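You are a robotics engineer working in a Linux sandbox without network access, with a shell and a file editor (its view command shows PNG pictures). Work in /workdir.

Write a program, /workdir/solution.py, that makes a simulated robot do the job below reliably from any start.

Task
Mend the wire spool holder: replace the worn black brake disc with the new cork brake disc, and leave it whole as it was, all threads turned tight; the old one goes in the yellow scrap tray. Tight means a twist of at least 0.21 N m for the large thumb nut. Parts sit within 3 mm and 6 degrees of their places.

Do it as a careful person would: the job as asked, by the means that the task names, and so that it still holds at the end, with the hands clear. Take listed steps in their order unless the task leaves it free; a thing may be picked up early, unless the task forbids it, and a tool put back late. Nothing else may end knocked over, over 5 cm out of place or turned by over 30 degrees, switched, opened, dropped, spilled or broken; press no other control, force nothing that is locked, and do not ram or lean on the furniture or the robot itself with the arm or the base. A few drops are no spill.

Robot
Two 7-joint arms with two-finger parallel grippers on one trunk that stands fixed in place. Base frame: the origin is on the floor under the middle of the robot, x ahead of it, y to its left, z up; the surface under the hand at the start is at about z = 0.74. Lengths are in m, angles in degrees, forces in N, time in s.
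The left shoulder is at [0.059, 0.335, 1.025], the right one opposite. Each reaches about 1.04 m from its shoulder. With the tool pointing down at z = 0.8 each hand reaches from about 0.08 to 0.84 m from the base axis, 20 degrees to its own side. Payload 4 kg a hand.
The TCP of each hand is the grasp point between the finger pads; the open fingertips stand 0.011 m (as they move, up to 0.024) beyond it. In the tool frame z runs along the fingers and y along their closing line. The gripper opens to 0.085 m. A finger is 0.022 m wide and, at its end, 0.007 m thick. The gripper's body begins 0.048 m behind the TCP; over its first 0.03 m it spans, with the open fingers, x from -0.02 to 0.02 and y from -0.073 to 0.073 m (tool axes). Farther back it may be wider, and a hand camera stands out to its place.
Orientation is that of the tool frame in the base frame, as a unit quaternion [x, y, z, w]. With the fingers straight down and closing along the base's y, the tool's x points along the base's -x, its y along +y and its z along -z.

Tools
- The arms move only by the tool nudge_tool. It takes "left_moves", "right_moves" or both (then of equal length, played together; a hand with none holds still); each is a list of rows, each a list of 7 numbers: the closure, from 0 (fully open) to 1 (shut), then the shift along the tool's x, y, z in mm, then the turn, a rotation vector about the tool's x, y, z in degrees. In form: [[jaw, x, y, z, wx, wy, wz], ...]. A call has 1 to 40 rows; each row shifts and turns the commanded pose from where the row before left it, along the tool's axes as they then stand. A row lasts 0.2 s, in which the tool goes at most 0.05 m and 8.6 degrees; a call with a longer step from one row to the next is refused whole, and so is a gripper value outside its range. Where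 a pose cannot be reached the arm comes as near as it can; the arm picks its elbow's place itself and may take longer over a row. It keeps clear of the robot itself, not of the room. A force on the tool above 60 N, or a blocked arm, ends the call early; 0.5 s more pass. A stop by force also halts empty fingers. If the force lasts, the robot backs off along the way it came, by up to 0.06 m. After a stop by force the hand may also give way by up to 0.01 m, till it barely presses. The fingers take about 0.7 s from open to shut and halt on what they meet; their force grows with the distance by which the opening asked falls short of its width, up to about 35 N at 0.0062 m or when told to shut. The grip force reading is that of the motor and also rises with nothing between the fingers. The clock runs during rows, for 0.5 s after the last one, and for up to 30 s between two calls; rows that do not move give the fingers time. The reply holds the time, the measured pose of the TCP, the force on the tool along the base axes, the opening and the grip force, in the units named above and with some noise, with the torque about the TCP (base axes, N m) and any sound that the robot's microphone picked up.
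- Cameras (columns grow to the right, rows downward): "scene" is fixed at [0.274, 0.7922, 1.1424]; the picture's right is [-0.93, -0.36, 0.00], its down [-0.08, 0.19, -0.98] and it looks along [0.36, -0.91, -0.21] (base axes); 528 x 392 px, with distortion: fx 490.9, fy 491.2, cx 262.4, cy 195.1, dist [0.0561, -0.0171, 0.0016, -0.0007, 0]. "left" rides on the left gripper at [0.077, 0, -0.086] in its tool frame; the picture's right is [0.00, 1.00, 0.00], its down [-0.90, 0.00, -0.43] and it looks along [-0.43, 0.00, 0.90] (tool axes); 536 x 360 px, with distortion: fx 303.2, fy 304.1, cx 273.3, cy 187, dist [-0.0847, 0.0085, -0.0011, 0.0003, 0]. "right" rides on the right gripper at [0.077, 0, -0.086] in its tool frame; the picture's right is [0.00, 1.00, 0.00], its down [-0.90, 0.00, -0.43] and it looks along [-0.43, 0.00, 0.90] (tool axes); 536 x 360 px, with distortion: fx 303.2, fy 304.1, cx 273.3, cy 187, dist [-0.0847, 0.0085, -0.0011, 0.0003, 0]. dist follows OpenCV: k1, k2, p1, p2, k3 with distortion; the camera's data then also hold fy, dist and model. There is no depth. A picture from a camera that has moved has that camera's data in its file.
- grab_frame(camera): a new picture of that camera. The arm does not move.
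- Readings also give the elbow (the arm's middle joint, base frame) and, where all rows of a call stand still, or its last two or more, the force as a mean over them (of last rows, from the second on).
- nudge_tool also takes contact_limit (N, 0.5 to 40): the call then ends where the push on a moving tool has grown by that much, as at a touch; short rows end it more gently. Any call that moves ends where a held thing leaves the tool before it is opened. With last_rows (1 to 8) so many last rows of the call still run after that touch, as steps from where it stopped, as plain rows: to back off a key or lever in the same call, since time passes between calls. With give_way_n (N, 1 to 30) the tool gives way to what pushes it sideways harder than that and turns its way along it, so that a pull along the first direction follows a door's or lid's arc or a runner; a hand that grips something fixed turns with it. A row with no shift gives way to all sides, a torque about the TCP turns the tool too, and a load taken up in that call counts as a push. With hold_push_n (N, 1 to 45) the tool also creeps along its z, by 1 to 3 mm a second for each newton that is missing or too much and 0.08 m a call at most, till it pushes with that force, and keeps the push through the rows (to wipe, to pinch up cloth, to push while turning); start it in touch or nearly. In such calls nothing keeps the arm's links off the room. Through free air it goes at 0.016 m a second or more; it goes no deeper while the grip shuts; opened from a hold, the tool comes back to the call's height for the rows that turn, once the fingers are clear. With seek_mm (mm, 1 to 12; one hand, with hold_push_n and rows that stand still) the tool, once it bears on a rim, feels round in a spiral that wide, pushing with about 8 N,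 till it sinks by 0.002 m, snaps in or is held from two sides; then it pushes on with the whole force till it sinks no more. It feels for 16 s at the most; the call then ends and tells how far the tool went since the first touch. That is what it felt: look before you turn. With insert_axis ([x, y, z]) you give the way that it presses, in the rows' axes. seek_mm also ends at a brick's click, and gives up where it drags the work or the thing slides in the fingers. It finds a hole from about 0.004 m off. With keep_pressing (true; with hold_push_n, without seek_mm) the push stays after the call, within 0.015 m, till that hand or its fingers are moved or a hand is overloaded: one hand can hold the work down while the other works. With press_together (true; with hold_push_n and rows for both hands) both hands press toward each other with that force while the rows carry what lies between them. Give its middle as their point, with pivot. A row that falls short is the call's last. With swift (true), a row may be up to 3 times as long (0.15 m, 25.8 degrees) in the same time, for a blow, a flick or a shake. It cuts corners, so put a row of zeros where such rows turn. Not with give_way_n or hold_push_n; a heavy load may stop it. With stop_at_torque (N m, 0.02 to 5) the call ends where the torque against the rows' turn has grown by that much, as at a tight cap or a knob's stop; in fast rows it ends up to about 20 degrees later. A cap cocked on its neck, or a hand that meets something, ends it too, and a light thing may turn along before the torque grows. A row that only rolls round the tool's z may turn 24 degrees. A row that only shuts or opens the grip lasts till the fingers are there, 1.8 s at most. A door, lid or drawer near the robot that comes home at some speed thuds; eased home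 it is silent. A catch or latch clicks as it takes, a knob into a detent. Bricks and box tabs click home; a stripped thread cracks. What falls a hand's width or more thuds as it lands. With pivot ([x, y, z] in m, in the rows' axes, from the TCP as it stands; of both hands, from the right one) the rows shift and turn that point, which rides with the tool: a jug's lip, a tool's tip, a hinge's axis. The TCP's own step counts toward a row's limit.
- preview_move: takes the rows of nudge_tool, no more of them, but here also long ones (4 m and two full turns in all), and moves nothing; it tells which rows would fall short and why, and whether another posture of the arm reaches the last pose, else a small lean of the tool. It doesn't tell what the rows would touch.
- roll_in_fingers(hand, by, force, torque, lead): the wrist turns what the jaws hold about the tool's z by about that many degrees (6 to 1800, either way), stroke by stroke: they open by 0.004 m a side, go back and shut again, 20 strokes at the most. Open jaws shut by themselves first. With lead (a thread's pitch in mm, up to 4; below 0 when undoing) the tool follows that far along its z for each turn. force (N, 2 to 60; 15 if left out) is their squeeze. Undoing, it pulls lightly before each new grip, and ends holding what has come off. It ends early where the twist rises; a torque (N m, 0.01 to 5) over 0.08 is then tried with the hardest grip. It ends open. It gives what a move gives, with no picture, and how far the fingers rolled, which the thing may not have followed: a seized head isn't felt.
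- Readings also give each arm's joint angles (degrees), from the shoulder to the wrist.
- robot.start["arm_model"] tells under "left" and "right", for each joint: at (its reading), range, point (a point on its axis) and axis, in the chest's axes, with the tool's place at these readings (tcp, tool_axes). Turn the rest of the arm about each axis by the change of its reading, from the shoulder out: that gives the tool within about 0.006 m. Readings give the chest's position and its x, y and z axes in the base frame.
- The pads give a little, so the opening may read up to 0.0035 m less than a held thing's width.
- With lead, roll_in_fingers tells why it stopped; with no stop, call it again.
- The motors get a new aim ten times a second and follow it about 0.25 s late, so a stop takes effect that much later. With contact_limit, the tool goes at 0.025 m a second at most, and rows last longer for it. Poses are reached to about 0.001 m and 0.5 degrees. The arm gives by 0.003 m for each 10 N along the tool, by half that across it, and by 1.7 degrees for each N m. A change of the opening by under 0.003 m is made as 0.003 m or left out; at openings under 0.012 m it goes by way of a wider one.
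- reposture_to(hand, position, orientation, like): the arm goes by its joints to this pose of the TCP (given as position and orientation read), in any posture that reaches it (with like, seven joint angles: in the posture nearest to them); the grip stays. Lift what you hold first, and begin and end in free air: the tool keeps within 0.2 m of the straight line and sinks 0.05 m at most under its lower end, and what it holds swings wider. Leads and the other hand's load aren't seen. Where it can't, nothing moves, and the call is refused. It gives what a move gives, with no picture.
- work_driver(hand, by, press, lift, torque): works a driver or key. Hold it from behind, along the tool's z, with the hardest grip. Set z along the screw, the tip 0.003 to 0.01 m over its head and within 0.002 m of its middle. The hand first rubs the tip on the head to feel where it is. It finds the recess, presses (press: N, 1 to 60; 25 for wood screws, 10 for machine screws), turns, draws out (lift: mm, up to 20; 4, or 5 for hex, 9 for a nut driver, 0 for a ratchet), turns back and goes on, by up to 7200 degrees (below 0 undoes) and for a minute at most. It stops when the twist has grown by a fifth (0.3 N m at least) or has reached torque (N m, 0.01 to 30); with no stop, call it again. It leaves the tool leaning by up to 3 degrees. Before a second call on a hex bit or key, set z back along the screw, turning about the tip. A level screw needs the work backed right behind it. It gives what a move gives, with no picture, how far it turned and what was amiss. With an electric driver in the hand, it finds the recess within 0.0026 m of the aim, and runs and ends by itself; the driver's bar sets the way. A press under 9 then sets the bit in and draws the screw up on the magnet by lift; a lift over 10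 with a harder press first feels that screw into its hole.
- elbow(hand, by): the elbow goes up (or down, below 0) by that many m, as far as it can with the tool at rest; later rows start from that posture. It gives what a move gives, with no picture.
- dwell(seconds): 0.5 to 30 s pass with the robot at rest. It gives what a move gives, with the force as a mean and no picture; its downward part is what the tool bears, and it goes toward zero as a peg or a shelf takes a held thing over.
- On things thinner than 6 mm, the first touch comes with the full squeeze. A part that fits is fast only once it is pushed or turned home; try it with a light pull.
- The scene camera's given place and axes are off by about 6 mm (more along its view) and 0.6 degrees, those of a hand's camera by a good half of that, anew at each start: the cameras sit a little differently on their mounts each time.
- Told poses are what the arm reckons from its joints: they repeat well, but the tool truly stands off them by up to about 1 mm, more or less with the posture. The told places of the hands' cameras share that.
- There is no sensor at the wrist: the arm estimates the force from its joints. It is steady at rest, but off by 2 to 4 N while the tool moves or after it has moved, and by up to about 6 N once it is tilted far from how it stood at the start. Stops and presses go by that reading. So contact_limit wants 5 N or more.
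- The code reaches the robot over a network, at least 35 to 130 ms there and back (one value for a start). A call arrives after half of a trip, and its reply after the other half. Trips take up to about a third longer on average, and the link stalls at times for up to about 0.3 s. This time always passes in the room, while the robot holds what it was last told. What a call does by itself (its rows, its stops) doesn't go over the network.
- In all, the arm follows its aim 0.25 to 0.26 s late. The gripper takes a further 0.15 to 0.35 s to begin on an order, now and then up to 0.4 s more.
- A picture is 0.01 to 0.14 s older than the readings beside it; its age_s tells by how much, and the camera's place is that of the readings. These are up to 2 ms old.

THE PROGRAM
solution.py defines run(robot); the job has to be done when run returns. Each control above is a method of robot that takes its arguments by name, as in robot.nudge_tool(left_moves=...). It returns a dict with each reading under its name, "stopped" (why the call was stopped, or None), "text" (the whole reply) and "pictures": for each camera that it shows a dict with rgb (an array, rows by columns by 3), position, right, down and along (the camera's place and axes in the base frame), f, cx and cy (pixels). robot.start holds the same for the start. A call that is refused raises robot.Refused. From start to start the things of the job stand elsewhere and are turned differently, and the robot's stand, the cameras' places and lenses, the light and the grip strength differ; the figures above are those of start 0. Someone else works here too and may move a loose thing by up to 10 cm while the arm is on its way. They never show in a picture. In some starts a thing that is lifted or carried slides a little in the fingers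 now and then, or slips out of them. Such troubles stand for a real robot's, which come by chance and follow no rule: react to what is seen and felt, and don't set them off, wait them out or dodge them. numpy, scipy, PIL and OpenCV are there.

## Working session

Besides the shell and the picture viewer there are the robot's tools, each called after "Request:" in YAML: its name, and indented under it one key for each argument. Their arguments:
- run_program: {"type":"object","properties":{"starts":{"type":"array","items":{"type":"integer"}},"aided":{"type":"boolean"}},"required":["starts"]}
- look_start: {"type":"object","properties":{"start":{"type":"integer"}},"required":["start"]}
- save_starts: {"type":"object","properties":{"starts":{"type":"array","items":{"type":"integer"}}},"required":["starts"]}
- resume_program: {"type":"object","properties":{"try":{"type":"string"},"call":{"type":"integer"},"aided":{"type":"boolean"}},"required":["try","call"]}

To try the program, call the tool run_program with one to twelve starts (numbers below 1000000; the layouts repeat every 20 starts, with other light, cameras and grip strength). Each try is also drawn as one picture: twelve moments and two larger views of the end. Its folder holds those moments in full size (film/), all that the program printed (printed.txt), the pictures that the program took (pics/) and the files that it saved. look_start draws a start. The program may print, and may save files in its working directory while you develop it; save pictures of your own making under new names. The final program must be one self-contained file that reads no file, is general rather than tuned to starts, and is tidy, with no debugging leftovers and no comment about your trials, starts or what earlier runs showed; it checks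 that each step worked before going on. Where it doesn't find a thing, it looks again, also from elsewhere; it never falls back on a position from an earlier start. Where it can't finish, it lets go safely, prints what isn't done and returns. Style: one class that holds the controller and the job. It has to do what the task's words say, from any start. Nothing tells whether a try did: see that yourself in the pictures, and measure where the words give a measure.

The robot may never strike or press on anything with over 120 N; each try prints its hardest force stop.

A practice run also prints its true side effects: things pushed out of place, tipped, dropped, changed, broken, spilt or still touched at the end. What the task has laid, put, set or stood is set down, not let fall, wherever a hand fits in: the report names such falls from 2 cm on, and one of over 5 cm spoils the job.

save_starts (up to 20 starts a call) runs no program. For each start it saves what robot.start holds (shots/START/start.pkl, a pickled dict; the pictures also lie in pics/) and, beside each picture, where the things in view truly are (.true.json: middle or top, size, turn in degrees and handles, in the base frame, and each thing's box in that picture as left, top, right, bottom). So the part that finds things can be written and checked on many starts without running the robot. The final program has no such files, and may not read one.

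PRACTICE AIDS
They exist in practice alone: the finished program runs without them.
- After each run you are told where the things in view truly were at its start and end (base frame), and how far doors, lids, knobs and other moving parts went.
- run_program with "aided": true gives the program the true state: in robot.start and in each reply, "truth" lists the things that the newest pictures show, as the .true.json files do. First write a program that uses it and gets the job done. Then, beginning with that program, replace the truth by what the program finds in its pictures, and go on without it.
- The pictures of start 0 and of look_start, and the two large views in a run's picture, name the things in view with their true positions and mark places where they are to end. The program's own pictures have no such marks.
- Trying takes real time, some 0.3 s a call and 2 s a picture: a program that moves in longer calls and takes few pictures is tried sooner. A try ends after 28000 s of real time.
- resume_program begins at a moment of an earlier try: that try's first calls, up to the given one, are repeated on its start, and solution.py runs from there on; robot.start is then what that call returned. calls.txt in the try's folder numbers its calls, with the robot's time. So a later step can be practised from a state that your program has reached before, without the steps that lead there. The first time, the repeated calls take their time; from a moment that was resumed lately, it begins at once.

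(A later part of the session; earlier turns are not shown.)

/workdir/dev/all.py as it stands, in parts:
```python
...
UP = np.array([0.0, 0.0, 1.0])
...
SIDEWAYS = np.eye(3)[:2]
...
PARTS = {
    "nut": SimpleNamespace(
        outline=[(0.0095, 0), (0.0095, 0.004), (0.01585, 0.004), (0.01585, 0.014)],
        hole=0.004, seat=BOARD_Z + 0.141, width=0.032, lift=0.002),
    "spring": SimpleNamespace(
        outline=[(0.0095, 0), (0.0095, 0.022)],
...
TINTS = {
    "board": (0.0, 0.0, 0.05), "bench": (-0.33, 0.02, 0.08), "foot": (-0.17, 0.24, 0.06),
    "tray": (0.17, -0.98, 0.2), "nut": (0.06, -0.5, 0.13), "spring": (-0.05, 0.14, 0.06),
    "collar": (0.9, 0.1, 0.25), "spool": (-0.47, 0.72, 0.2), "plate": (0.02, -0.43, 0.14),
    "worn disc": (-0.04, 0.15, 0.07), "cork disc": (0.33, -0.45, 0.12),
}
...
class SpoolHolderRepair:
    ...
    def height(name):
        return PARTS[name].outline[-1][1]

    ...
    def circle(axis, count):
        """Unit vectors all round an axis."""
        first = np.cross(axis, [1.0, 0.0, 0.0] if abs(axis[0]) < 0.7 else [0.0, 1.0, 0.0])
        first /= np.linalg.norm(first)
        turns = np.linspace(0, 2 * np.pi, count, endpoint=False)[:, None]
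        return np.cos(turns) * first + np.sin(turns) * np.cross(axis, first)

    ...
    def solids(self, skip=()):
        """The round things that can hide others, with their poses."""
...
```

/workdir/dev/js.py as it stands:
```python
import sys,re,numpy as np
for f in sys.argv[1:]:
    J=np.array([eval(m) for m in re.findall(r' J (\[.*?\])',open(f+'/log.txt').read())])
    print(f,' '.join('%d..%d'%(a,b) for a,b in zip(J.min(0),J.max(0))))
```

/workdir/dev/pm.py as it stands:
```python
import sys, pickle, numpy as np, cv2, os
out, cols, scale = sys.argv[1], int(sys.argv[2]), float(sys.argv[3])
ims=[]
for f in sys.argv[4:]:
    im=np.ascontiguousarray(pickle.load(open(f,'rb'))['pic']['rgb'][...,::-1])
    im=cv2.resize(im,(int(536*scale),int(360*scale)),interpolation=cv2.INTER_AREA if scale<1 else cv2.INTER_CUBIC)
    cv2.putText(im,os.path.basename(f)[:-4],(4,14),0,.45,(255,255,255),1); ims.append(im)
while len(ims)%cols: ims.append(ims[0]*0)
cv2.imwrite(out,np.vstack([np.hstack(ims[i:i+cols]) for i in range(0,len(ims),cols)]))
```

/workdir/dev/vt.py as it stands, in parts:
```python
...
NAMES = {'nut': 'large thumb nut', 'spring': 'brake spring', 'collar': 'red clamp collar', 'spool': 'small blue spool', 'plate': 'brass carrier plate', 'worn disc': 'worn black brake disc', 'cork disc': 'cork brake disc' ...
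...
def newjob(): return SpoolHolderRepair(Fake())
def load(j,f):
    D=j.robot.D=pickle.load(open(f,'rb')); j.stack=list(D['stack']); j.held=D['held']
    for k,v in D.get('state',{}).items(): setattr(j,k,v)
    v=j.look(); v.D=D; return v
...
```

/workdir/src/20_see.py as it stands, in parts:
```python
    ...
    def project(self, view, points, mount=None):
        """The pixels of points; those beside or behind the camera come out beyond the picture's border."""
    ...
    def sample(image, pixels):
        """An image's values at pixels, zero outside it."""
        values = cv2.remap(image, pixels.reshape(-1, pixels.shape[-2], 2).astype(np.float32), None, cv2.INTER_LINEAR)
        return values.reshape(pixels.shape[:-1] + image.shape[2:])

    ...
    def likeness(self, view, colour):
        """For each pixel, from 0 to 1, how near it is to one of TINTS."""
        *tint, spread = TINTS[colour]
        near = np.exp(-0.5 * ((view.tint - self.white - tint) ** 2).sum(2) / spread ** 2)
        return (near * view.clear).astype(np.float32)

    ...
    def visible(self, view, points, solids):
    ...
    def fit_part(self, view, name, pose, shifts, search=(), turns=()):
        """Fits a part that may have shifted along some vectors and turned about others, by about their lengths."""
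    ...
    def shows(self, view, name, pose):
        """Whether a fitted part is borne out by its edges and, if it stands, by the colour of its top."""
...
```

Request:
run_program:
  starts: [21,20,27,30,31,33,35,39]
  aided: true

```text
start 21: the program ran to its end; ended at 736 s after 443 calls; force stops 0; side effects: none; picture: runs/018_start21/film.png
truly, at the start (base frame, m): spool holder foot middle [0.502, 0.091, 0.831], turned -115.0 degrees; cork brake disc middle [0.455, 0.331, 0.756], turned -7.0 degrees; brass carrier plate middle [0.502, 0.091, 0.8], turned -115.0 degrees; small blue spool middle [0.502, 0.091, 0.831], turned -115.0 degrees; red clamp collar middle [0.502, 0.091, 0.864], turned -115.0 degrees; brake spring middle [0.502, 0.091, 0.882], turned -115.0 degrees; large thumb nut middle [0.502, 0.091, 0.9], turned -115.0 degrees; worn black brake disc middle [0.502, 0.091, 0.792], turned -115.0 degrees; scrap tray top [0.506, -0.109, 0.756], turned -92.0 degrees; yellow scrap tray middle [0.506, -0.109, 0.764], turned -92.0 degrees
truly, at the end (base frame, m): spool holder foot middle [0.502, 0.091, 0.831], turned -115.0 degrees; cork brake disc middle [0.503, 0.091, 0.792], turned -7.0 degrees; brass carrier plate middle [0.503, 0.091, 0.8], turned -115.0 degrees; small blue spool middle [0.503, 0.091, 0.831], turned -115.0 degrees; red clamp collar middle [0.502, 0.091, 0.864], turned -115.0 degrees; brake spring middle [0.502, 0.091, 0.882], turned -114.0 degrees; large thumb nut middle [0.502, 0.091, 0.9], turned -56.0 degrees; worn black brake disc middle [0.507, -0.111, 0.76], turned -144.0 degrees; scrap tray top [0.506, -0.11, 0.756], turned -92.0 degrees; spool holder board middle [0.513, 0.081,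 0.746], turned -92.0 degrees; yellow scrap tray middle [0.506, -0.11, 0.764], turned -92.0 degrees
The cork disc is fitted, the nut is tight and the worn disc lies in the tray.
clock 736.1 looks 64 calls 443

start 20: the program ran to its end; ended at 1473 s after 759 calls; force stops 0; side effects: none; picture: runs/018_start20/film.png
truly, at the start (base frame, m): spool holder foot middle [0.534, 0.094, 0.831], turned -75.0 degrees; cork brake disc middle [0.707, 0.181, 0.756], turned -54.0 degrees; brass carrier plate middle [0.534, 0.094, 0.8], turned -75.0 degrees; small blue spool middle [0.534, 0.094, 0.831], turned -75.0 degrees; red clamp collar middle [0.534, 0.094, 0.864], turned -75.0 degrees; brake spring middle [0.534, 0.094, 0.882], turned -75.0 degrees; large thumb nut middle [0.534, 0.094, 0.9], turned -75.0 degrees; worn black brake disc middle [0.534, 0.094, 0.792], turned -75.0 degrees; scrap tray top [0.587, -0.069, 0.756], turned -89.0 degrees; yellow scrap tray middle [0.587, -0.069, 0.764], turned -89.0 degrees
truly, at the end (base frame, m): spool holder foot middle [0.534, 0.094, 0.831], turned -75.0 degrees; cork brake disc middle [0.534, 0.095, 0.792], turned -64.0 degrees; brass carrier plate middle [0.535, 0.094, 0.8], turned -85.0 degrees; small blue spool middle [0.535, 0.093, 0.831], turned -75.0 degrees; red clamp collar middle [0.535, 0.094, 0.864], turned -84.0 degrees; brake spring middle [0.535, 0.094, 0.882], turned -69.0 degrees; large thumb nut middle [0.534, 0.094, 0.9], turned -18.0 degrees; worn black brake disc middle [0.587, -0.068, 0.76], turned -55.0 degrees; scrap tray top [0.589, -0.07, 0.756], turned -89.0 degrees; spool holder board middle [0.584, 0.121, 0.746], turned -89.0 degrees; yellow scrap tray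 middle [0.589, -0.07, 0.764], turned -89.0 degrees; spool holder leaflet middle [0.909, 0.042, 0.873], turned -95.0 degrees
Setback: the plate is not where it was set down.
Setback: the nut is not tight.
Setback: the nut is not tight.
Setback: the nut is not tight.
Setback: the nut is not tight.
Setback: the nut is not tight.
Setback: the nut is not tight.
Setback: the nut is not tight.
Setback: the nut is not tight.
Setback: the nut is not tight.
Setback: the nut is not tight.
Setback: the nut is not tight.
Setback: the nut is not tight.
Not done: the nut has not been tightened.
clock 1473.1 looks 110 calls 759

start 27: the program ran to its end; ended at 812 s after 471 calls; force stops 0; side effects: none; picture: runs/018_start27/film.png
truly, at the start (base frame, m): spool holder foot middle [0.683, 0.238, 0.831], turned -76.0 degrees; cork brake disc middle [0.531, 0.283, 0.756], turned 51.0 degrees; brass carrier plate middle [0.683, 0.238, 0.8], turned -76.0 degrees; small blue spool middle [0.683, 0.238, 0.831], turned -76.0 degrees; red clamp collar middle [0.683, 0.238, 0.864], turned -76.0 degrees; brake spring middle [0.683, 0.238, 0.882], turned -76.0 degrees; large thumb nut middle [0.683, 0.238, 0.9], turned -76.0 degrees; worn black brake disc middle [0.683, 0.238, 0.792], turned -76.0 degrees; scrap tray top [0.633, 0.015, 0.756], turned -87.0 degrees
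truly, at the end (base frame, m): spool holder foot middle [0.683, 0.238, 0.831], turned -76.0 degrees; cork brake disc middle [0.683, 0.238, 0.792], turned 58.0 degrees; brass carrier plate middle [0.684, 0.238, 0.8], turned -76.0 degrees; small blue spool middle [0.683, 0.237, 0.831], turned -66.0 degrees; red clamp collar middle [0.683, 0.238, 0.864], turned -75.0 degrees; brake spring middle [0.683, 0.238, 0.882], turned -76.0 degrees; large thumb nut middle [0.683, 0.238, 0.9], turned -11.0 degrees; worn black brake disc middle [0.633, 0.015, 0.76], turned -86.0 degrees; scrap tray top [0.633, 0.014, 0.756], turned -87.0 degrees; spool holder board middle [0.621, 0.204, 0.746], turned -87.0 degrees; yellow scrap tray middle [0.633, 0.014, 0.764], turned -87.0 degrees
Setback: the plate is no longer where it was.
Setback: the plate is no longer where it was.
The cork disc is fitted, the nut is tight and the worn disc lies in the tray.
clock 811.6 looks 74 calls 471

start 30: the program ran to its end; ended at 813 s after 496 calls; force stops 0; side effects: none; picture: runs/018_start30/film.png
truly, at the start (base frame, m): spool holder foot middle [0.603, 0.153, 0.831], turned -140.0 degrees; cork brake disc middle [0.541, 0.354, 0.756], turned -161.0 degrees; brass carrier plate middle [0.603, 0.153, 0.8], turned -140.0 degrees; small blue spool middle [0.603, 0.153, 0.831], turned -140.0 degrees; red clamp collar middle [0.603, 0.153, 0.864], turned -140.0 degrees; brake spring middle [0.603, 0.153, 0.882], turned -140.0 degrees; large thumb nut middle [0.603, 0.153, 0.9], turned -140.0 degrees; worn black brake disc middle [0.603, 0.153, 0.792], turned -140.0 degrees; scrap tray top [0.605, -0.049, 0.756], turned -90.0 degrees; yellow scrap tray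 middle [0.605, -0.049, 0.764], turned -90.0 degrees
truly, at the end (base frame, m): spool holder foot middle [0.604, 0.153, 0.831], turned -140.0 degrees; cork brake disc middle [0.604, 0.153, 0.792], turned -162.0 degrees; brass carrier plate middle [0.511, 0.457, 0.756], turned -138.0 degrees; small blue spool middle [0.655, 0.362, 0.778], turned -109.0 degrees; red clamp collar middle [0.702, 0.264, 0.759], turned -109.0 degrees; brake spring middle [0.511, 0.241, 0.763], turned -140.0 degrees; large thumb nut middle [0.486, 0.073, 0.759], turned 105.0 degrees; worn black brake disc middle [0.605, -0.049, 0.76], turned -136.0 degrees; scrap tray top [0.606, -0.05, 0.756], turned -90.0 degrees; spool holder board middle [0.604, 0.141, 0.746], turned -90.0 degrees
Setback: the plate is not where it was set down.
Setback: the plate is no longer where it was.
Setback: the plate is no longer where it was.
Setback: the plate is no longer where it was.
Setback: the plate is no longer where it was.
Setback: the plate is no longer where it was.
Setback: the plate is no longer where it was.
Setback: the plate is no longer where it was.
Setback: the plate is no longer where it was.
Setback: the plate is no longer where it was.
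Setback: the plate is no longer where it was.
Setback: the plate is no longer where it was.
Setback: the plate is no longer where it was.
Not done: the plate is not back on the spindle; the spool is not back on the spindle; the collar is not back on the spindle; the spring is not back on the spindle; the nut is not back on the spindle; the nut has not been tightened.
clock 813.0 looks 96 calls 496

start 31: the program ran to its end; ended at 731 s after 429 calls; force stops 0; side effects: none; picture: runs/018_start31/film.png
truly, at the start (base frame, m): spool holder foot middle [0.627, 0.009, 0.831], turned -69.0 degrees; cork brake disc middle [0.731, 0.145, 0.756], turned 92.0 degrees; brass carrier plate middle [0.627, 0.009, 0.8], turned -69.0 degrees; small blue spool middle [0.627, 0.009, 0.831], turned -69.0 degrees; red clamp collar middle [0.627, 0.009, 0.864], turned -69.0 degrees; brake spring middle [0.627, 0.009, 0.882], turned -69.0 degrees; large thumb nut middle [0.627, 0.009, 0.9], turned -69.0 degrees; worn black brake disc middle [0.627, 0.009, 0.792], turned -69.0 degrees; scrap tray top [0.659, -0.184, 0.756], turned -89.0 degrees; spool holder board middle [0.657, 0.006, 0.746], turned -89.0 degrees
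truly, at the end (base frame, m): spool holder foot middle [0.628, 0.009, 0.831], turned -69.0 degrees; cork brake disc middle [0.628, 0.009, 0.792], turned 73.0 degrees; brass carrier plate middle [0.628, 0.009, 0.8], turned -58.0 degrees; small blue spool middle [0.628, 0.009, 0.831], turned -69.0 degrees; red clamp collar middle [0.627, 0.009, 0.864], turned -69.0 degrees; brake spring middle [0.628, 0.009, 0.882], turned -68.0 degrees; large thumb nut middle [0.628, 0.009, 0.9], turned -2.0 degrees; worn black brake disc middle [0.66, -0.184, 0.76], turned -73.0 degrees; scrap tray top [0.66, -0.185, 0.756], turned -89.0 degrees; spool holder board middle [0.657, 0.006, 0.746], turned -89.0 degrees
The cork disc is fitted, the nut is tight and the worn disc lies in the tray.
clock 731.0 looks 63 calls 429

start 33: the program ran to its end; ended at 737 s after 440 calls; force stops 0; side effects: none; picture: runs/018_start33/film.png
truly, at the start (base frame, m): spool holder foot middle [0.657, 0.098, 0.831], turned -74.0 degrees; cork brake disc middle [0.609, 0.369, 0.756], turned -67.0 degrees; brass carrier plate middle [0.657, 0.098, 0.8], turned -74.0 degrees; small blue spool middle [0.657, 0.098, 0.831], turned -74.0 degrees; red clamp collar middle [0.657, 0.098, 0.864], turned -74.0 degrees; brake spring middle [0.657, 0.098, 0.882], turned -74.0 degrees; large thumb nut middle [0.657, 0.098, 0.9], turned -74.0 degrees; worn black brake disc middle [0.657, 0.098, 0.792], turned -74.0 degrees; scrap tray top [0.644, -0.065, 0.756], turned -88.0 degrees
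truly, at the end (base frame, m): spool holder foot middle [0.657, 0.098, 0.831], turned -74.0 degrees; cork brake disc middle [0.658, 0.098, 0.792], turned -77.0 degrees; brass carrier plate middle [0.657, 0.098, 0.8], turned -75.0 degrees; small blue spool middle [0.657, 0.098, 0.831], turned -75.0 degrees; red clamp collar middle [0.657, 0.098, 0.864], turned -84.0 degrees; brake spring middle [0.658, 0.098, 0.882], turned -69.0 degrees; large thumb nut middle [0.657, 0.098, 0.9], turned -87.0 degrees; worn black brake disc middle [0.644, -0.064, 0.76], turned -65.0 degrees; scrap tray top [0.644, -0.065, 0.756], turned -88.0 degrees; spool holder board middle [0.639, 0.125, 0.746], turned -88.0 degrees; yellow scrap tray middle [0.644, -0.065, 0.764], turned -88.0 degrees
Setback: the nut slipped out of the fingers.
The cork disc is fitted, the nut is tight and the worn disc lies in the tray.
clock 737.3 looks 67 calls 440

start 35: the program ran to its end; ended at 751 s after 458 calls; force stops 0; side effects: none; picture: runs/018_start35/film.png
truly, at the start (base frame, m): spool holder foot middle [0.639, 0.071, 0.831], turned -96.0 degrees; cork brake disc middle [0.781, 0.1, 0.756], turned 99.0 degrees; brass carrier plate middle [0.639, 0.071, 0.8], turned -96.0 degrees; small blue spool middle [0.639, 0.071, 0.831], turned -96.0 degrees; red clamp collar middle [0.639, 0.071, 0.864], turned -96.0 degrees; brake spring middle [0.639, 0.071, 0.882], turned -96.0 degrees; large thumb nut middle [0.639, 0.071, 0.9], turned -96.0 degrees; worn black brake disc middle [0.639, 0.071, 0.792], turned -96.0 degrees; scrap tray top [0.679, -0.125, 0.756], turned -91.0 degrees; yellow scrap tray middle [0.679, -0.125, 0.764], turned -91.0 degrees
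truly, at the end (base frame, m): spool holder foot middle [0.639, 0.071, 0.831], turned -96.0 degrees; cork brake disc middle [0.639, 0.071, 0.792], turned 78.0 degrees; brass carrier plate middle [0.639, 0.071, 0.8], turned -90.0 degrees; small blue spool middle [0.638, 0.071, 0.831], turned -101.0 degrees; red clamp collar middle [0.639, 0.071, 0.864], turned -100.0 degrees; brake spring middle [0.639, 0.07, 0.882], turned -97.0 degrees; large thumb nut middle [0.639, 0.071, 0.9], turned -33.0 degrees; worn black brake disc middle [0.679, -0.124, 0.76], turned -78.0 degrees; scrap tray top [0.68, -0.125, 0.756], turned -91.0 degrees; spool holder board middle [0.682, 0.065, 0.746], turned -91.0 degrees
Setback: the spool slipped out of the fingers.
The cork disc is fitted, the nut is tight and the worn disc lies in the tray.
clock 750.7 looks 70 calls 458

start 39: the program ran to its end; ended at 730 s after 436 calls; force stops 0; side effects: none; picture: runs/018_start39/film.png
truly, at the start (base frame, m): spool holder foot middle [0.445, 0.126, 0.831], turned -110.0 degrees; cork brake disc middle [0.441, 0.297, 0.756], turned -56.0 degrees; brass carrier plate middle [0.445, 0.126, 0.8], turned -110.0 degrees; small blue spool middle [0.445, 0.126, 0.831], turned -110.0 degrees; red clamp collar middle [0.445, 0.126, 0.864], turned -110.0 degrees; brake spring middle [0.445, 0.126, 0.882], turned -110.0 degrees; large thumb nut middle [0.445, 0.126, 0.9], turned -110.0 degrees; worn black brake disc middle [0.445, 0.126, 0.792], turned -110.0 degrees; scrap tray top [0.476, -0.088, 0.756], turned -91.0 degrees; yellow scrap tray middle [0.476, -0.088, 0.764], turned -91.0 degrees; spool holder board middle [0.48, 0.102, 0.746], turned -91.0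 degrees
truly, at the end (base frame, m): spool holder foot middle [0.445, 0.126, 0.831], turned -110.0 degrees; cork brake disc middle [0.445, 0.125, 0.792], turned -56.0 degrees; brass carrier plate middle [0.446, 0.125, 0.8], turned -109.0 degrees; small blue spool middle [0.445, 0.125, 0.831], turned -109.0 degrees; red clamp collar middle [0.446, 0.125, 0.864], turned -109.0 degrees; brake spring middle [0.446, 0.126, 0.882], turned -112.0 degrees; large thumb nut middle [0.445, 0.126, 0.9], turned -53.0 degrees; worn black brake disc middle [0.476, -0.087, 0.76], turned -107.0 degrees; scrap tray top [0.477, -0.091, 0.756], turned -91.0 degrees; spool holder board middle [0.48, 0.102, 0.746], turned -91.0 degrees; spool holder leaflet middle [0.808, 0.162, 0.873], turned -93.0 degrees; yellow scrap tray middle [0.477, -0.091, 0.764], turned -91.0 degrees
The cork disc is fitted, the nut is tight and the worn disc lies in the tray.
clock 730.2 looks 63 calls 436
```

```bash
cd /workdir; python dev/js.py runs/018*; grep -B8 "! .*plate is" runs/018_start30/log.txt | grep -v " \. " | head -30 | cut -c1-200; grep -B4 "! .*plate is" runs/018_start27/log.txt runs/018_start20/log.txt | grep LOOK | cut -c1-200; echo; awk '/> tighten_nut/{n++} n==1' runs/018_start20/log.txt | cut -c1-260 | head -40
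```

```text
runs/018_start20 -37..63 2..72 -79..83 61..110 -68..56 32..92 -100..167
runs/018_start21 -40..69 0..65 -81..89 64..119 -117..57 18..100 -101..172
runs/018_start27 -47..31 18..70 -67..69 46..105 -57..55 42..91 -143..154
runs/018_start30 -46..50 4..68 -79..80 65..100 -66..57 41..100 -99..164
runs/018_start31 -32..48 17..71 -57..61 38..100 -87..48 32..95 -124..150
runs/018_start33 -37..42 8..71 -85..63 42..100 -86..52 22..98 -113..159
runs/018_start35 -36..46 17..73 -61..66 45..101 -80..50 25..94 -114..151
runs/018_start39 -48..76 18..64 -91..96 68..118 -64..60 20..96 -90..162
  295.5 #164     LOOK 25 h -90 t 55
  295.5 #164     < check_hold [ 0.0004 -0.0002  0.    ] ERR [ 0.7  1.  -0.5] tilt 0 cpu 0.0
  302.2 #169     LOOK 26 h -90 t 55
  302.2 #169     < find_part plate None  cpu 0.1
  302.2 #169    ! set_down the plate is not where it was set down
  302.2 #169   ! park the plate is not where it was set down
--
  414.8 #244    > pick plate
  414.8 #244     > take plate -90 55
  414.8 #244      > travel [0.5115 0.4648 0.8126] -90 55
  421.0 #249      LOOK 41 h -90 t 55
  421.0 #249      < find_part plate None  cpu 0.1
  421.0 #249     ! take the plate is no longer where it was
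  421.0 #249    ! pick the plate is no longer where it was
  421.0 #249   ! put_on the plate is no longer where it was
--
  450.8 #267   > put_on plate
  450.8 #267    > pick plate
  450.8 #267     > take plate -90 55
  450.8 #267      > travel [0.5116 0.465  0.8126] -90 55
  456.1 #271      LOOK 46 h -90 t 55
  456.1 #271      < find_part plate None  cpu 0.1
  456.1 #271     ! take the plate is no longer where it was
  456.1 #271    ! pick the plate is no longer where it was
  456.1 #271   ! put_on the plate is no longer where it was
--
  488.0 #290   > put_on plate
  488.0 #290    > pick plate
  488.0 #290     > take plate -90 55
  488.0 #290      > travel [0.5116 0.4648 0.8126] -90 55
runs/018_start27/log.txt-  402.6 #230      LOOK 37 h -90 t 55
runs/018_start27/log.txt-  437.0 #253      LOOK 42 h -90 t 55
runs/018_start27/log.txt-  438.2 #255      LOOK 43 h -90 t 55
runs/018_start20/log.txt-  296.2 #169     LOOK 26 h -90 t 55

  662.1 #414   > tighten_nut
  662.1 #414    > reach_round_nut 0
  662.1 #414     > look_at_holder 0 0
  662.1 #414      > travel [0.5356 0.0944 0.95  ] 0 0
  667.3 #415       . nudge_tool 23 [0.5358, 0.0946, 0.9483] F [1.2, -0.2, 2.3] w 0.044 J [4, 41, -41, 76, 26, 73, -46] 
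  669.4 #416       . elbow 0 [0.5354, 0.0944, 0.9483] F [-0.6, -0.3, -0.3] w 0.044 J [25, 34, -1, 77, 1, 68, -27] 
  670.4 #418      LOOK 65 h 0 t 0
  670.4 #418      < fit_holder <at=[0.5358 0.0949 0.    ] yaw=-75.08 support=0.6582>  cpu 0.3
  670.4 #418     < look_at_holder view ERR [   0.8    0.9 -831. ] tilt 0 cpu 0.4
  670.4 #418     < find_on_spindle nut <at=[0.535  0.0951 0.8998] axis=[0. 0. 1.] support=0.9683> ERR [ 0.   1.1 -1.2] tilt 0 cpu 0.0
  670.4 #418     < find_on_spindle nut <at=[0.5352 0.0951 0.9   ] axis=[0. 0. 1.] support=0.9538> ERR [ 0.2  1.1 -1. ] tilt 0 cpu 0.0
  670.4 #418     < find_on_spindle nut None  cpu 0.0
  671.8 #419     . nudge_tool 1 [0.5346, 0.095, 0.9484] F [-0.9, 0.4, 1.4] w 0.044 J [25, 34, -2, 77, 1, 68, -27] 
  673.7 #420     . nudge_tool 7 contact_limit=7.0 [0.5347, 0.0952, 0.9157] F [0.7, 0.7, 1.0] w 0.044 J [25, 36, -2, 80, 1, 64, -27] 
  674.6 #421     . nudge_tool 2 [0.535, 0.0949, 0.9186] F [-1.0, 1.6, 0.4] w 0.044 J [25, 36, -2, 80, 1, 64, -27] 
  675.6 #422     . nudge_tool 2 [0.535, 0.095, 0.9182] F [-0.9, 1.5, 0.4] w 0.044 J [25, 36, -2, 80, 1, 64, -27] 
  675.6 #422    < reach_round_nut <at=[0.535  0.0951 0.8998] axis=[0. 0. 1.] support=0.9683>  cpu 0.5
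  695.2 #423    . roll_in_fingers 0 torque=0.35 [0.5352, 0.0948, 0.9167] F [-1.0, 0.8, 1.0] w 0.0481 J [4, 43, -42, 79, 30, 69, 119] the twist at the wrist rose to the torque asked for
  707.4 #424    . roll_in_fingers 0 torque=0.35 [0.5351, 0.0948, 0.9166] F [0.7, 0.6, 0.6] w 0.0459 J [3, 44, -44, 79, 31, 70, 124] the twist at the wrist rose to the torque asked for
  708.6 #425    . nudge_tool 1 [0.5351, 0.0948, 0.9166] F [0.7, 0.6, 0.6] w 0.0429 J [3, 44, -44, 79, 31, 70, 124] 
  710.6 #426    . nudge_tool 7 contact_limit=12.0 [0.5349, 0.0948, 0.9503] F [1.3, 1.0, -0.5] w 0.0429 J [3, 42, -45, 76, 29, 74, 125] 
  710.6 #426    > look_at_holder 0 -90
  710.6 #426     > travel [0.5358 0.0949 0.95  ] -90 0
  713.5 #427      . nudge_tool 12 [0.5365, 0.0952, 0.9503] F [-0.8, -0.3, -0.4] w 0.0429 J [12, 37, -24, 76, 15, 70, 53] 
  714.6 #429     LOOK 66 h -90 t 0
  714.6 #429     < fit_holder <at=[0.5359 0.0949 0.    ] yaw=-74.64 support=0.6616>  cpu 0.3
  714.6 #429    < look_at_holder view ERR [   0.9    0.9 -831. ] tilt 0 cpu 0.4
  714.6 #429    < find_on_spindle nut None  cpu 0.0
  714.6 #429   ! tighten_nut the nut is not tight
  714.6 #429   > recover
  716.4 #430    . nudge_tool 1 [0.5361, 0.0951, 0.9501] F [-1.0, 0.0, -0.3] w 0.0459 J [12, 37, -24, 76, 15, 70, 53] 
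  717.2 #431    . nudge_tool 1 contact_limit=20.0 [0.5361, 0.0951, 0.9501] F [-1.0, -0.1, -0.4] w 0.0459 J [12, 37, -24, 76, 15, 70, 53] 
  717.2 #431    > go_home
  718.0 #432     . nudge_tool 1 [0.5356, 0.0954, 0.9601] F [0.1, 0.2, -1.5] w 0.0459 J [12, 36, -24, 75, 15, 72, 53] 
  720.9 #433     . nudge_tool 12 [0.4797, 0.1795, 0.961] F [0.3, -0.6, -0.2] w 0.0459 J [-12, 32, -50, 92, 25, 68, 137] 
  722.2 #434     . nudge_tool 4 [0.4792, 0.1797, 1.0906] F [1.0, -0.5, 0.5] w 0.0459 J [-12, 26, -52, 75, 20, 89, 142] 
  723.8 #435     . reposture_to 0 [0.4802, 0.1802, 1.0902] F [0.8, -0.8, -0.5] w 0.0459 J [-3, 22, -35, 75, 12, 87, 150] 
  724.6 #436     . nudge_tool 1 [0.4797, 0.1798, 1.0897] F [0.9, 0.5, 0.2] w 0.0459 J [-3, 22, -35, 75, 12, 86, 149] 
  725.6 #438    LOOK 67 h -180 t 0
  725.6 #438     < fit_holder <at=[0.5349 0.0955 0.    ] yaw=-75.16 support=0.6843>  cpu 0.4
```

```bash
cd /workdir; python dev/pm.py /tmp/m.png 3 1 runs/018_start30/p026* runs/018_start30/p041* runs/018_start27/p037* runs/018_start27/p043* runs/018_start20/p026* runs/018_start20/p066*
cat > /tmp/t.py <<'EOF'
import sys
sys.path.insert(0,'/workdir/dev')
from vt import *
for f,n in [('30/p026','plate'),('30/p041','plate'),('27/p037','plate'),('27/p042','plate'),('27/p043','plate'),('20/p026','plate'),('20/p066','nut'),('20/p065','nut')]:
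    j=newjob(); v=load(j,glob.glob(f'/workdir/runs/018_start{f}*.pkl')[0]); t=v.D['truth'][NAMES[n]]
    p=j.fit_part(v,n,SimpleNamespace(at=np.array(t['centre']),axis=UP),.005*SIDEWAYS,(1,1))
    radius = (2 * PARTS[n].outline[-1][0] + PARTS[n].hole) / 3
    pts=p.at+j.height(n)/2*UP+radius*j.circle(UP,36); u=j.project(v,pts)
    print(f,n,'sup %.2f'%p.support,'tint',np.median(j.sample(v.tint,u),0)-j.white,'rgb',np.median(j.sample(v.lens['rgb'],u),0),'white',j.white,TINTS[n])
EOF
python /tmp/t.py
```

```text
30/p026 plate sup 0.94 tint [-0.11 -0.17] rgb [249. 243. 160.] white [ 0.14 -0.24] (0.02, -0.43, 0.14)
30/p041 plate sup 0.94 tint [-0.11 -0.18] rgb [248.5 242.  159. ] white [ 0.14 -0.24] (0.02, -0.43, 0.14)
27/p037 plate sup 0.96 tint [-0.11 -0.18] rgb [255.  255.  178.5] white [ 0.11 -0.17] (0.02, -0.43, 0.14)
27/p042 plate sup 0.96 tint [-0.11 -0.21] rgb [255. 255. 173.] white [ 0.11 -0.17] (0.02, -0.43, 0.14)
27/p043 plate sup 0.96 tint [-0.11 -0.17] rgb [255.  255.  179.5] white [ 0.11 -0.17] (0.02, -0.43, 0.14)
20/p026 plate sup 0.94 tint [-0.09 -0.1 ] rgb [255.  255.  184.5] white [ 0.09 -0.22] (0.02, -0.43, 0.14)
20/p066 nut sup 0.93 tint [-0.09 -0.1 ] rgb [255.  254.5 185. ] white [ 0.09 -0.22] (0.06, -0.5, 0.13)
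20/p065 nut sup 0.91 tint [ 0.1  -0.55] rgb [149. 122.  53.] white [ 0.09 -0.22] (0.06, -0.5, 0.13)
```

View /tmp/m.png

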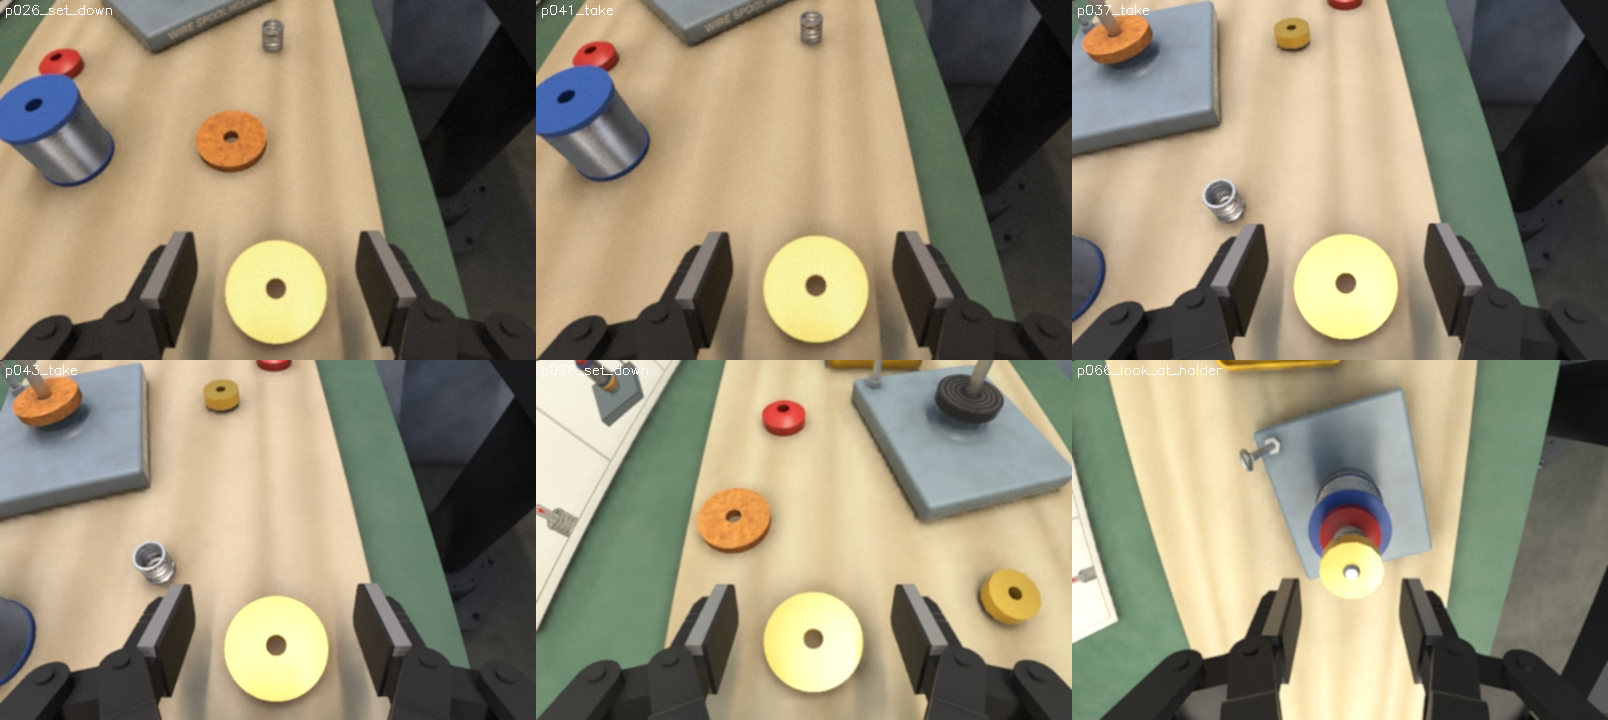

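```bash
cd /workdir; cat > dev/colstat.py <<'EOF'
import sys
sys.path.insert(0,'/workdir/dev')
from vt import *
out=[]
for f in sys.argv[2:]:
    j=newjob(); v=load(j,f)
    if j.white is None or j.board is None: continue
    T={t['name']:t for t in v.D['rep'].get('truth',[])}
    for n,N in NAMES.items():
        t=T.get(N)
        if not t or t['tilt']>5: continue
        p=SimpleNamespace(at=np.array(t['centre'])+[0,.001,0],axis=UP)
        radius = (2 * PARTS[n].outline[-1][0] + PARTS[n].hole) / 3
        pts=p.at+j.height(n)/2*UP+radius*j.circle(UP,36)
        if j.visible(v,pts,j.solids((n,))).sum()<20: continue
        p=j.fit_part(v,n,p,.002*SIDEWAYS,(1,1))
        pts=p.at+j.height(n)/2*UP+radius*j.circle(UP,36); pts=pts[j.visible(v,pts,j.solids((n,)))]
        if len(pts)<6: continue
        u=j.project(v,pts)
        out.append(dict(f=f,n=n,sup=p.support,tint=np.median(j.sample(v.tint,u),0)-j.white,rgb=np.median(j.sample(v.lens['rgb'],u),0),like=j.sample(j.likeness(v,n),u).mean(),dist=np.linalg.norm(p.at-v.eye),white=j.white,shows=j.shows(v,n,p)))
pickle.dump(out,open(sys.argv[1],'wb'))
EOF
(python dev/colstat.py /tmp/c1.pkl runs/013*/p*.pkl runs/018_start2[17]/p*.pkl & python dev/colstat.py /tmp/c2.pkl runs/018_start20/p0[0-6]*.pkl runs/018_start3*/p0[0-6]*.pkl; wait)
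cat > dev/colplot.py <<'EOF'
import pickle,numpy as np,cv2,sys
o=pickle.load(open('/tmp/c1.pkl','rb'))+pickle.load(open('/tmp/c2.pkl','rb'))
np.set_printoptions(precision=2,suppress=True)
im=np.full((900,1000,3),255,np.uint8)
col={'nut':(0,160,200),'plate':(0,200,0),'spring':(200,200,0),'collar':(0,0,255),'spool':(255,0,0),'worn disc':(0,0,0),'cork disc':(200,0,200)}
P=lambda t:(int(400+t[0]*400),int(450-t[1]*400))
for k in np.arange(-1,1.5,.2):
    cv2.line(im,P((k,-2)),P((k,2)),(220,)*3); cv2.line(im,P((-2,k)),P((2,k)),(220,)*3); cv2.putText(im,'%.1f'%k,P((k,-1.1)),0,.4,(0,0,0)); cv2.putText(im,'%.1f'%k,P((-1,k)),0,.4,(0,0,0))
for n in col:
    e=[x for x in o if x['n']==n]
    print(n,len(e),'sup',np.percentile([x['sup'] for x in e],[1,5,25,50]),'like',np.percentile([x['like'] for x in e],[1,5,25,50]),'shows %.2f'%np.mean([x['shows'] for x in e]),'near %.2f'%np.mean([x['shows'] for x in e if x['dist']<.2]),'tint',np.median([x['tint'] for x in e],0))
    for x in e: cv2.circle(im,P(x['tint']),4 if x['rgb'][1]>235 else 1,col[n],1)
cv2.imwrite('/tmp/m.png',im)
EOF
python dev/colplot.py
```

```text
nut 323 sup [0.28 0.69 0.87 0.93] like [0.16 0.49 0.81 0.9 ] shows 0.97 near 0.95 tint [ 0.08 -0.53]
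plate 198 sup [0.62 0.82 0.91 0.95] like [0.13 0.16 0.57 0.72] shows 0.94 near 0.88 tint [ 0.05 -0.49]
spring 291 sup [0.47 0.55 0.64 0.74] like [0.39 0.48 0.69 0.77] shows 0.99 near 1.00 tint [-0.06  0.14]
collar 261 sup [0.53 0.62 0.7  0.73] like [0.53 0.6  0.71 0.81] shows 0.99 near 0.99 tint [0.91 0.11]
spool 221 sup [0.58 0.65 0.76 0.82] like [0.04 0.09 0.59 0.72] shows 0.89 near 1.00 tint [-0.36  0.67]
worn disc 225 sup [0.63 0.71 0.88 0.92] like [0.65 0.76 0.88 0.93] shows 1.00 near 1.00 tint [-0.03  0.14]
cork disc 190 sup [0.78 0.81 0.92 0.96] like [0.85 0.88 0.93 0.96] shows 0.99 near 1.00 tint [ 0.34 -0.45]
```

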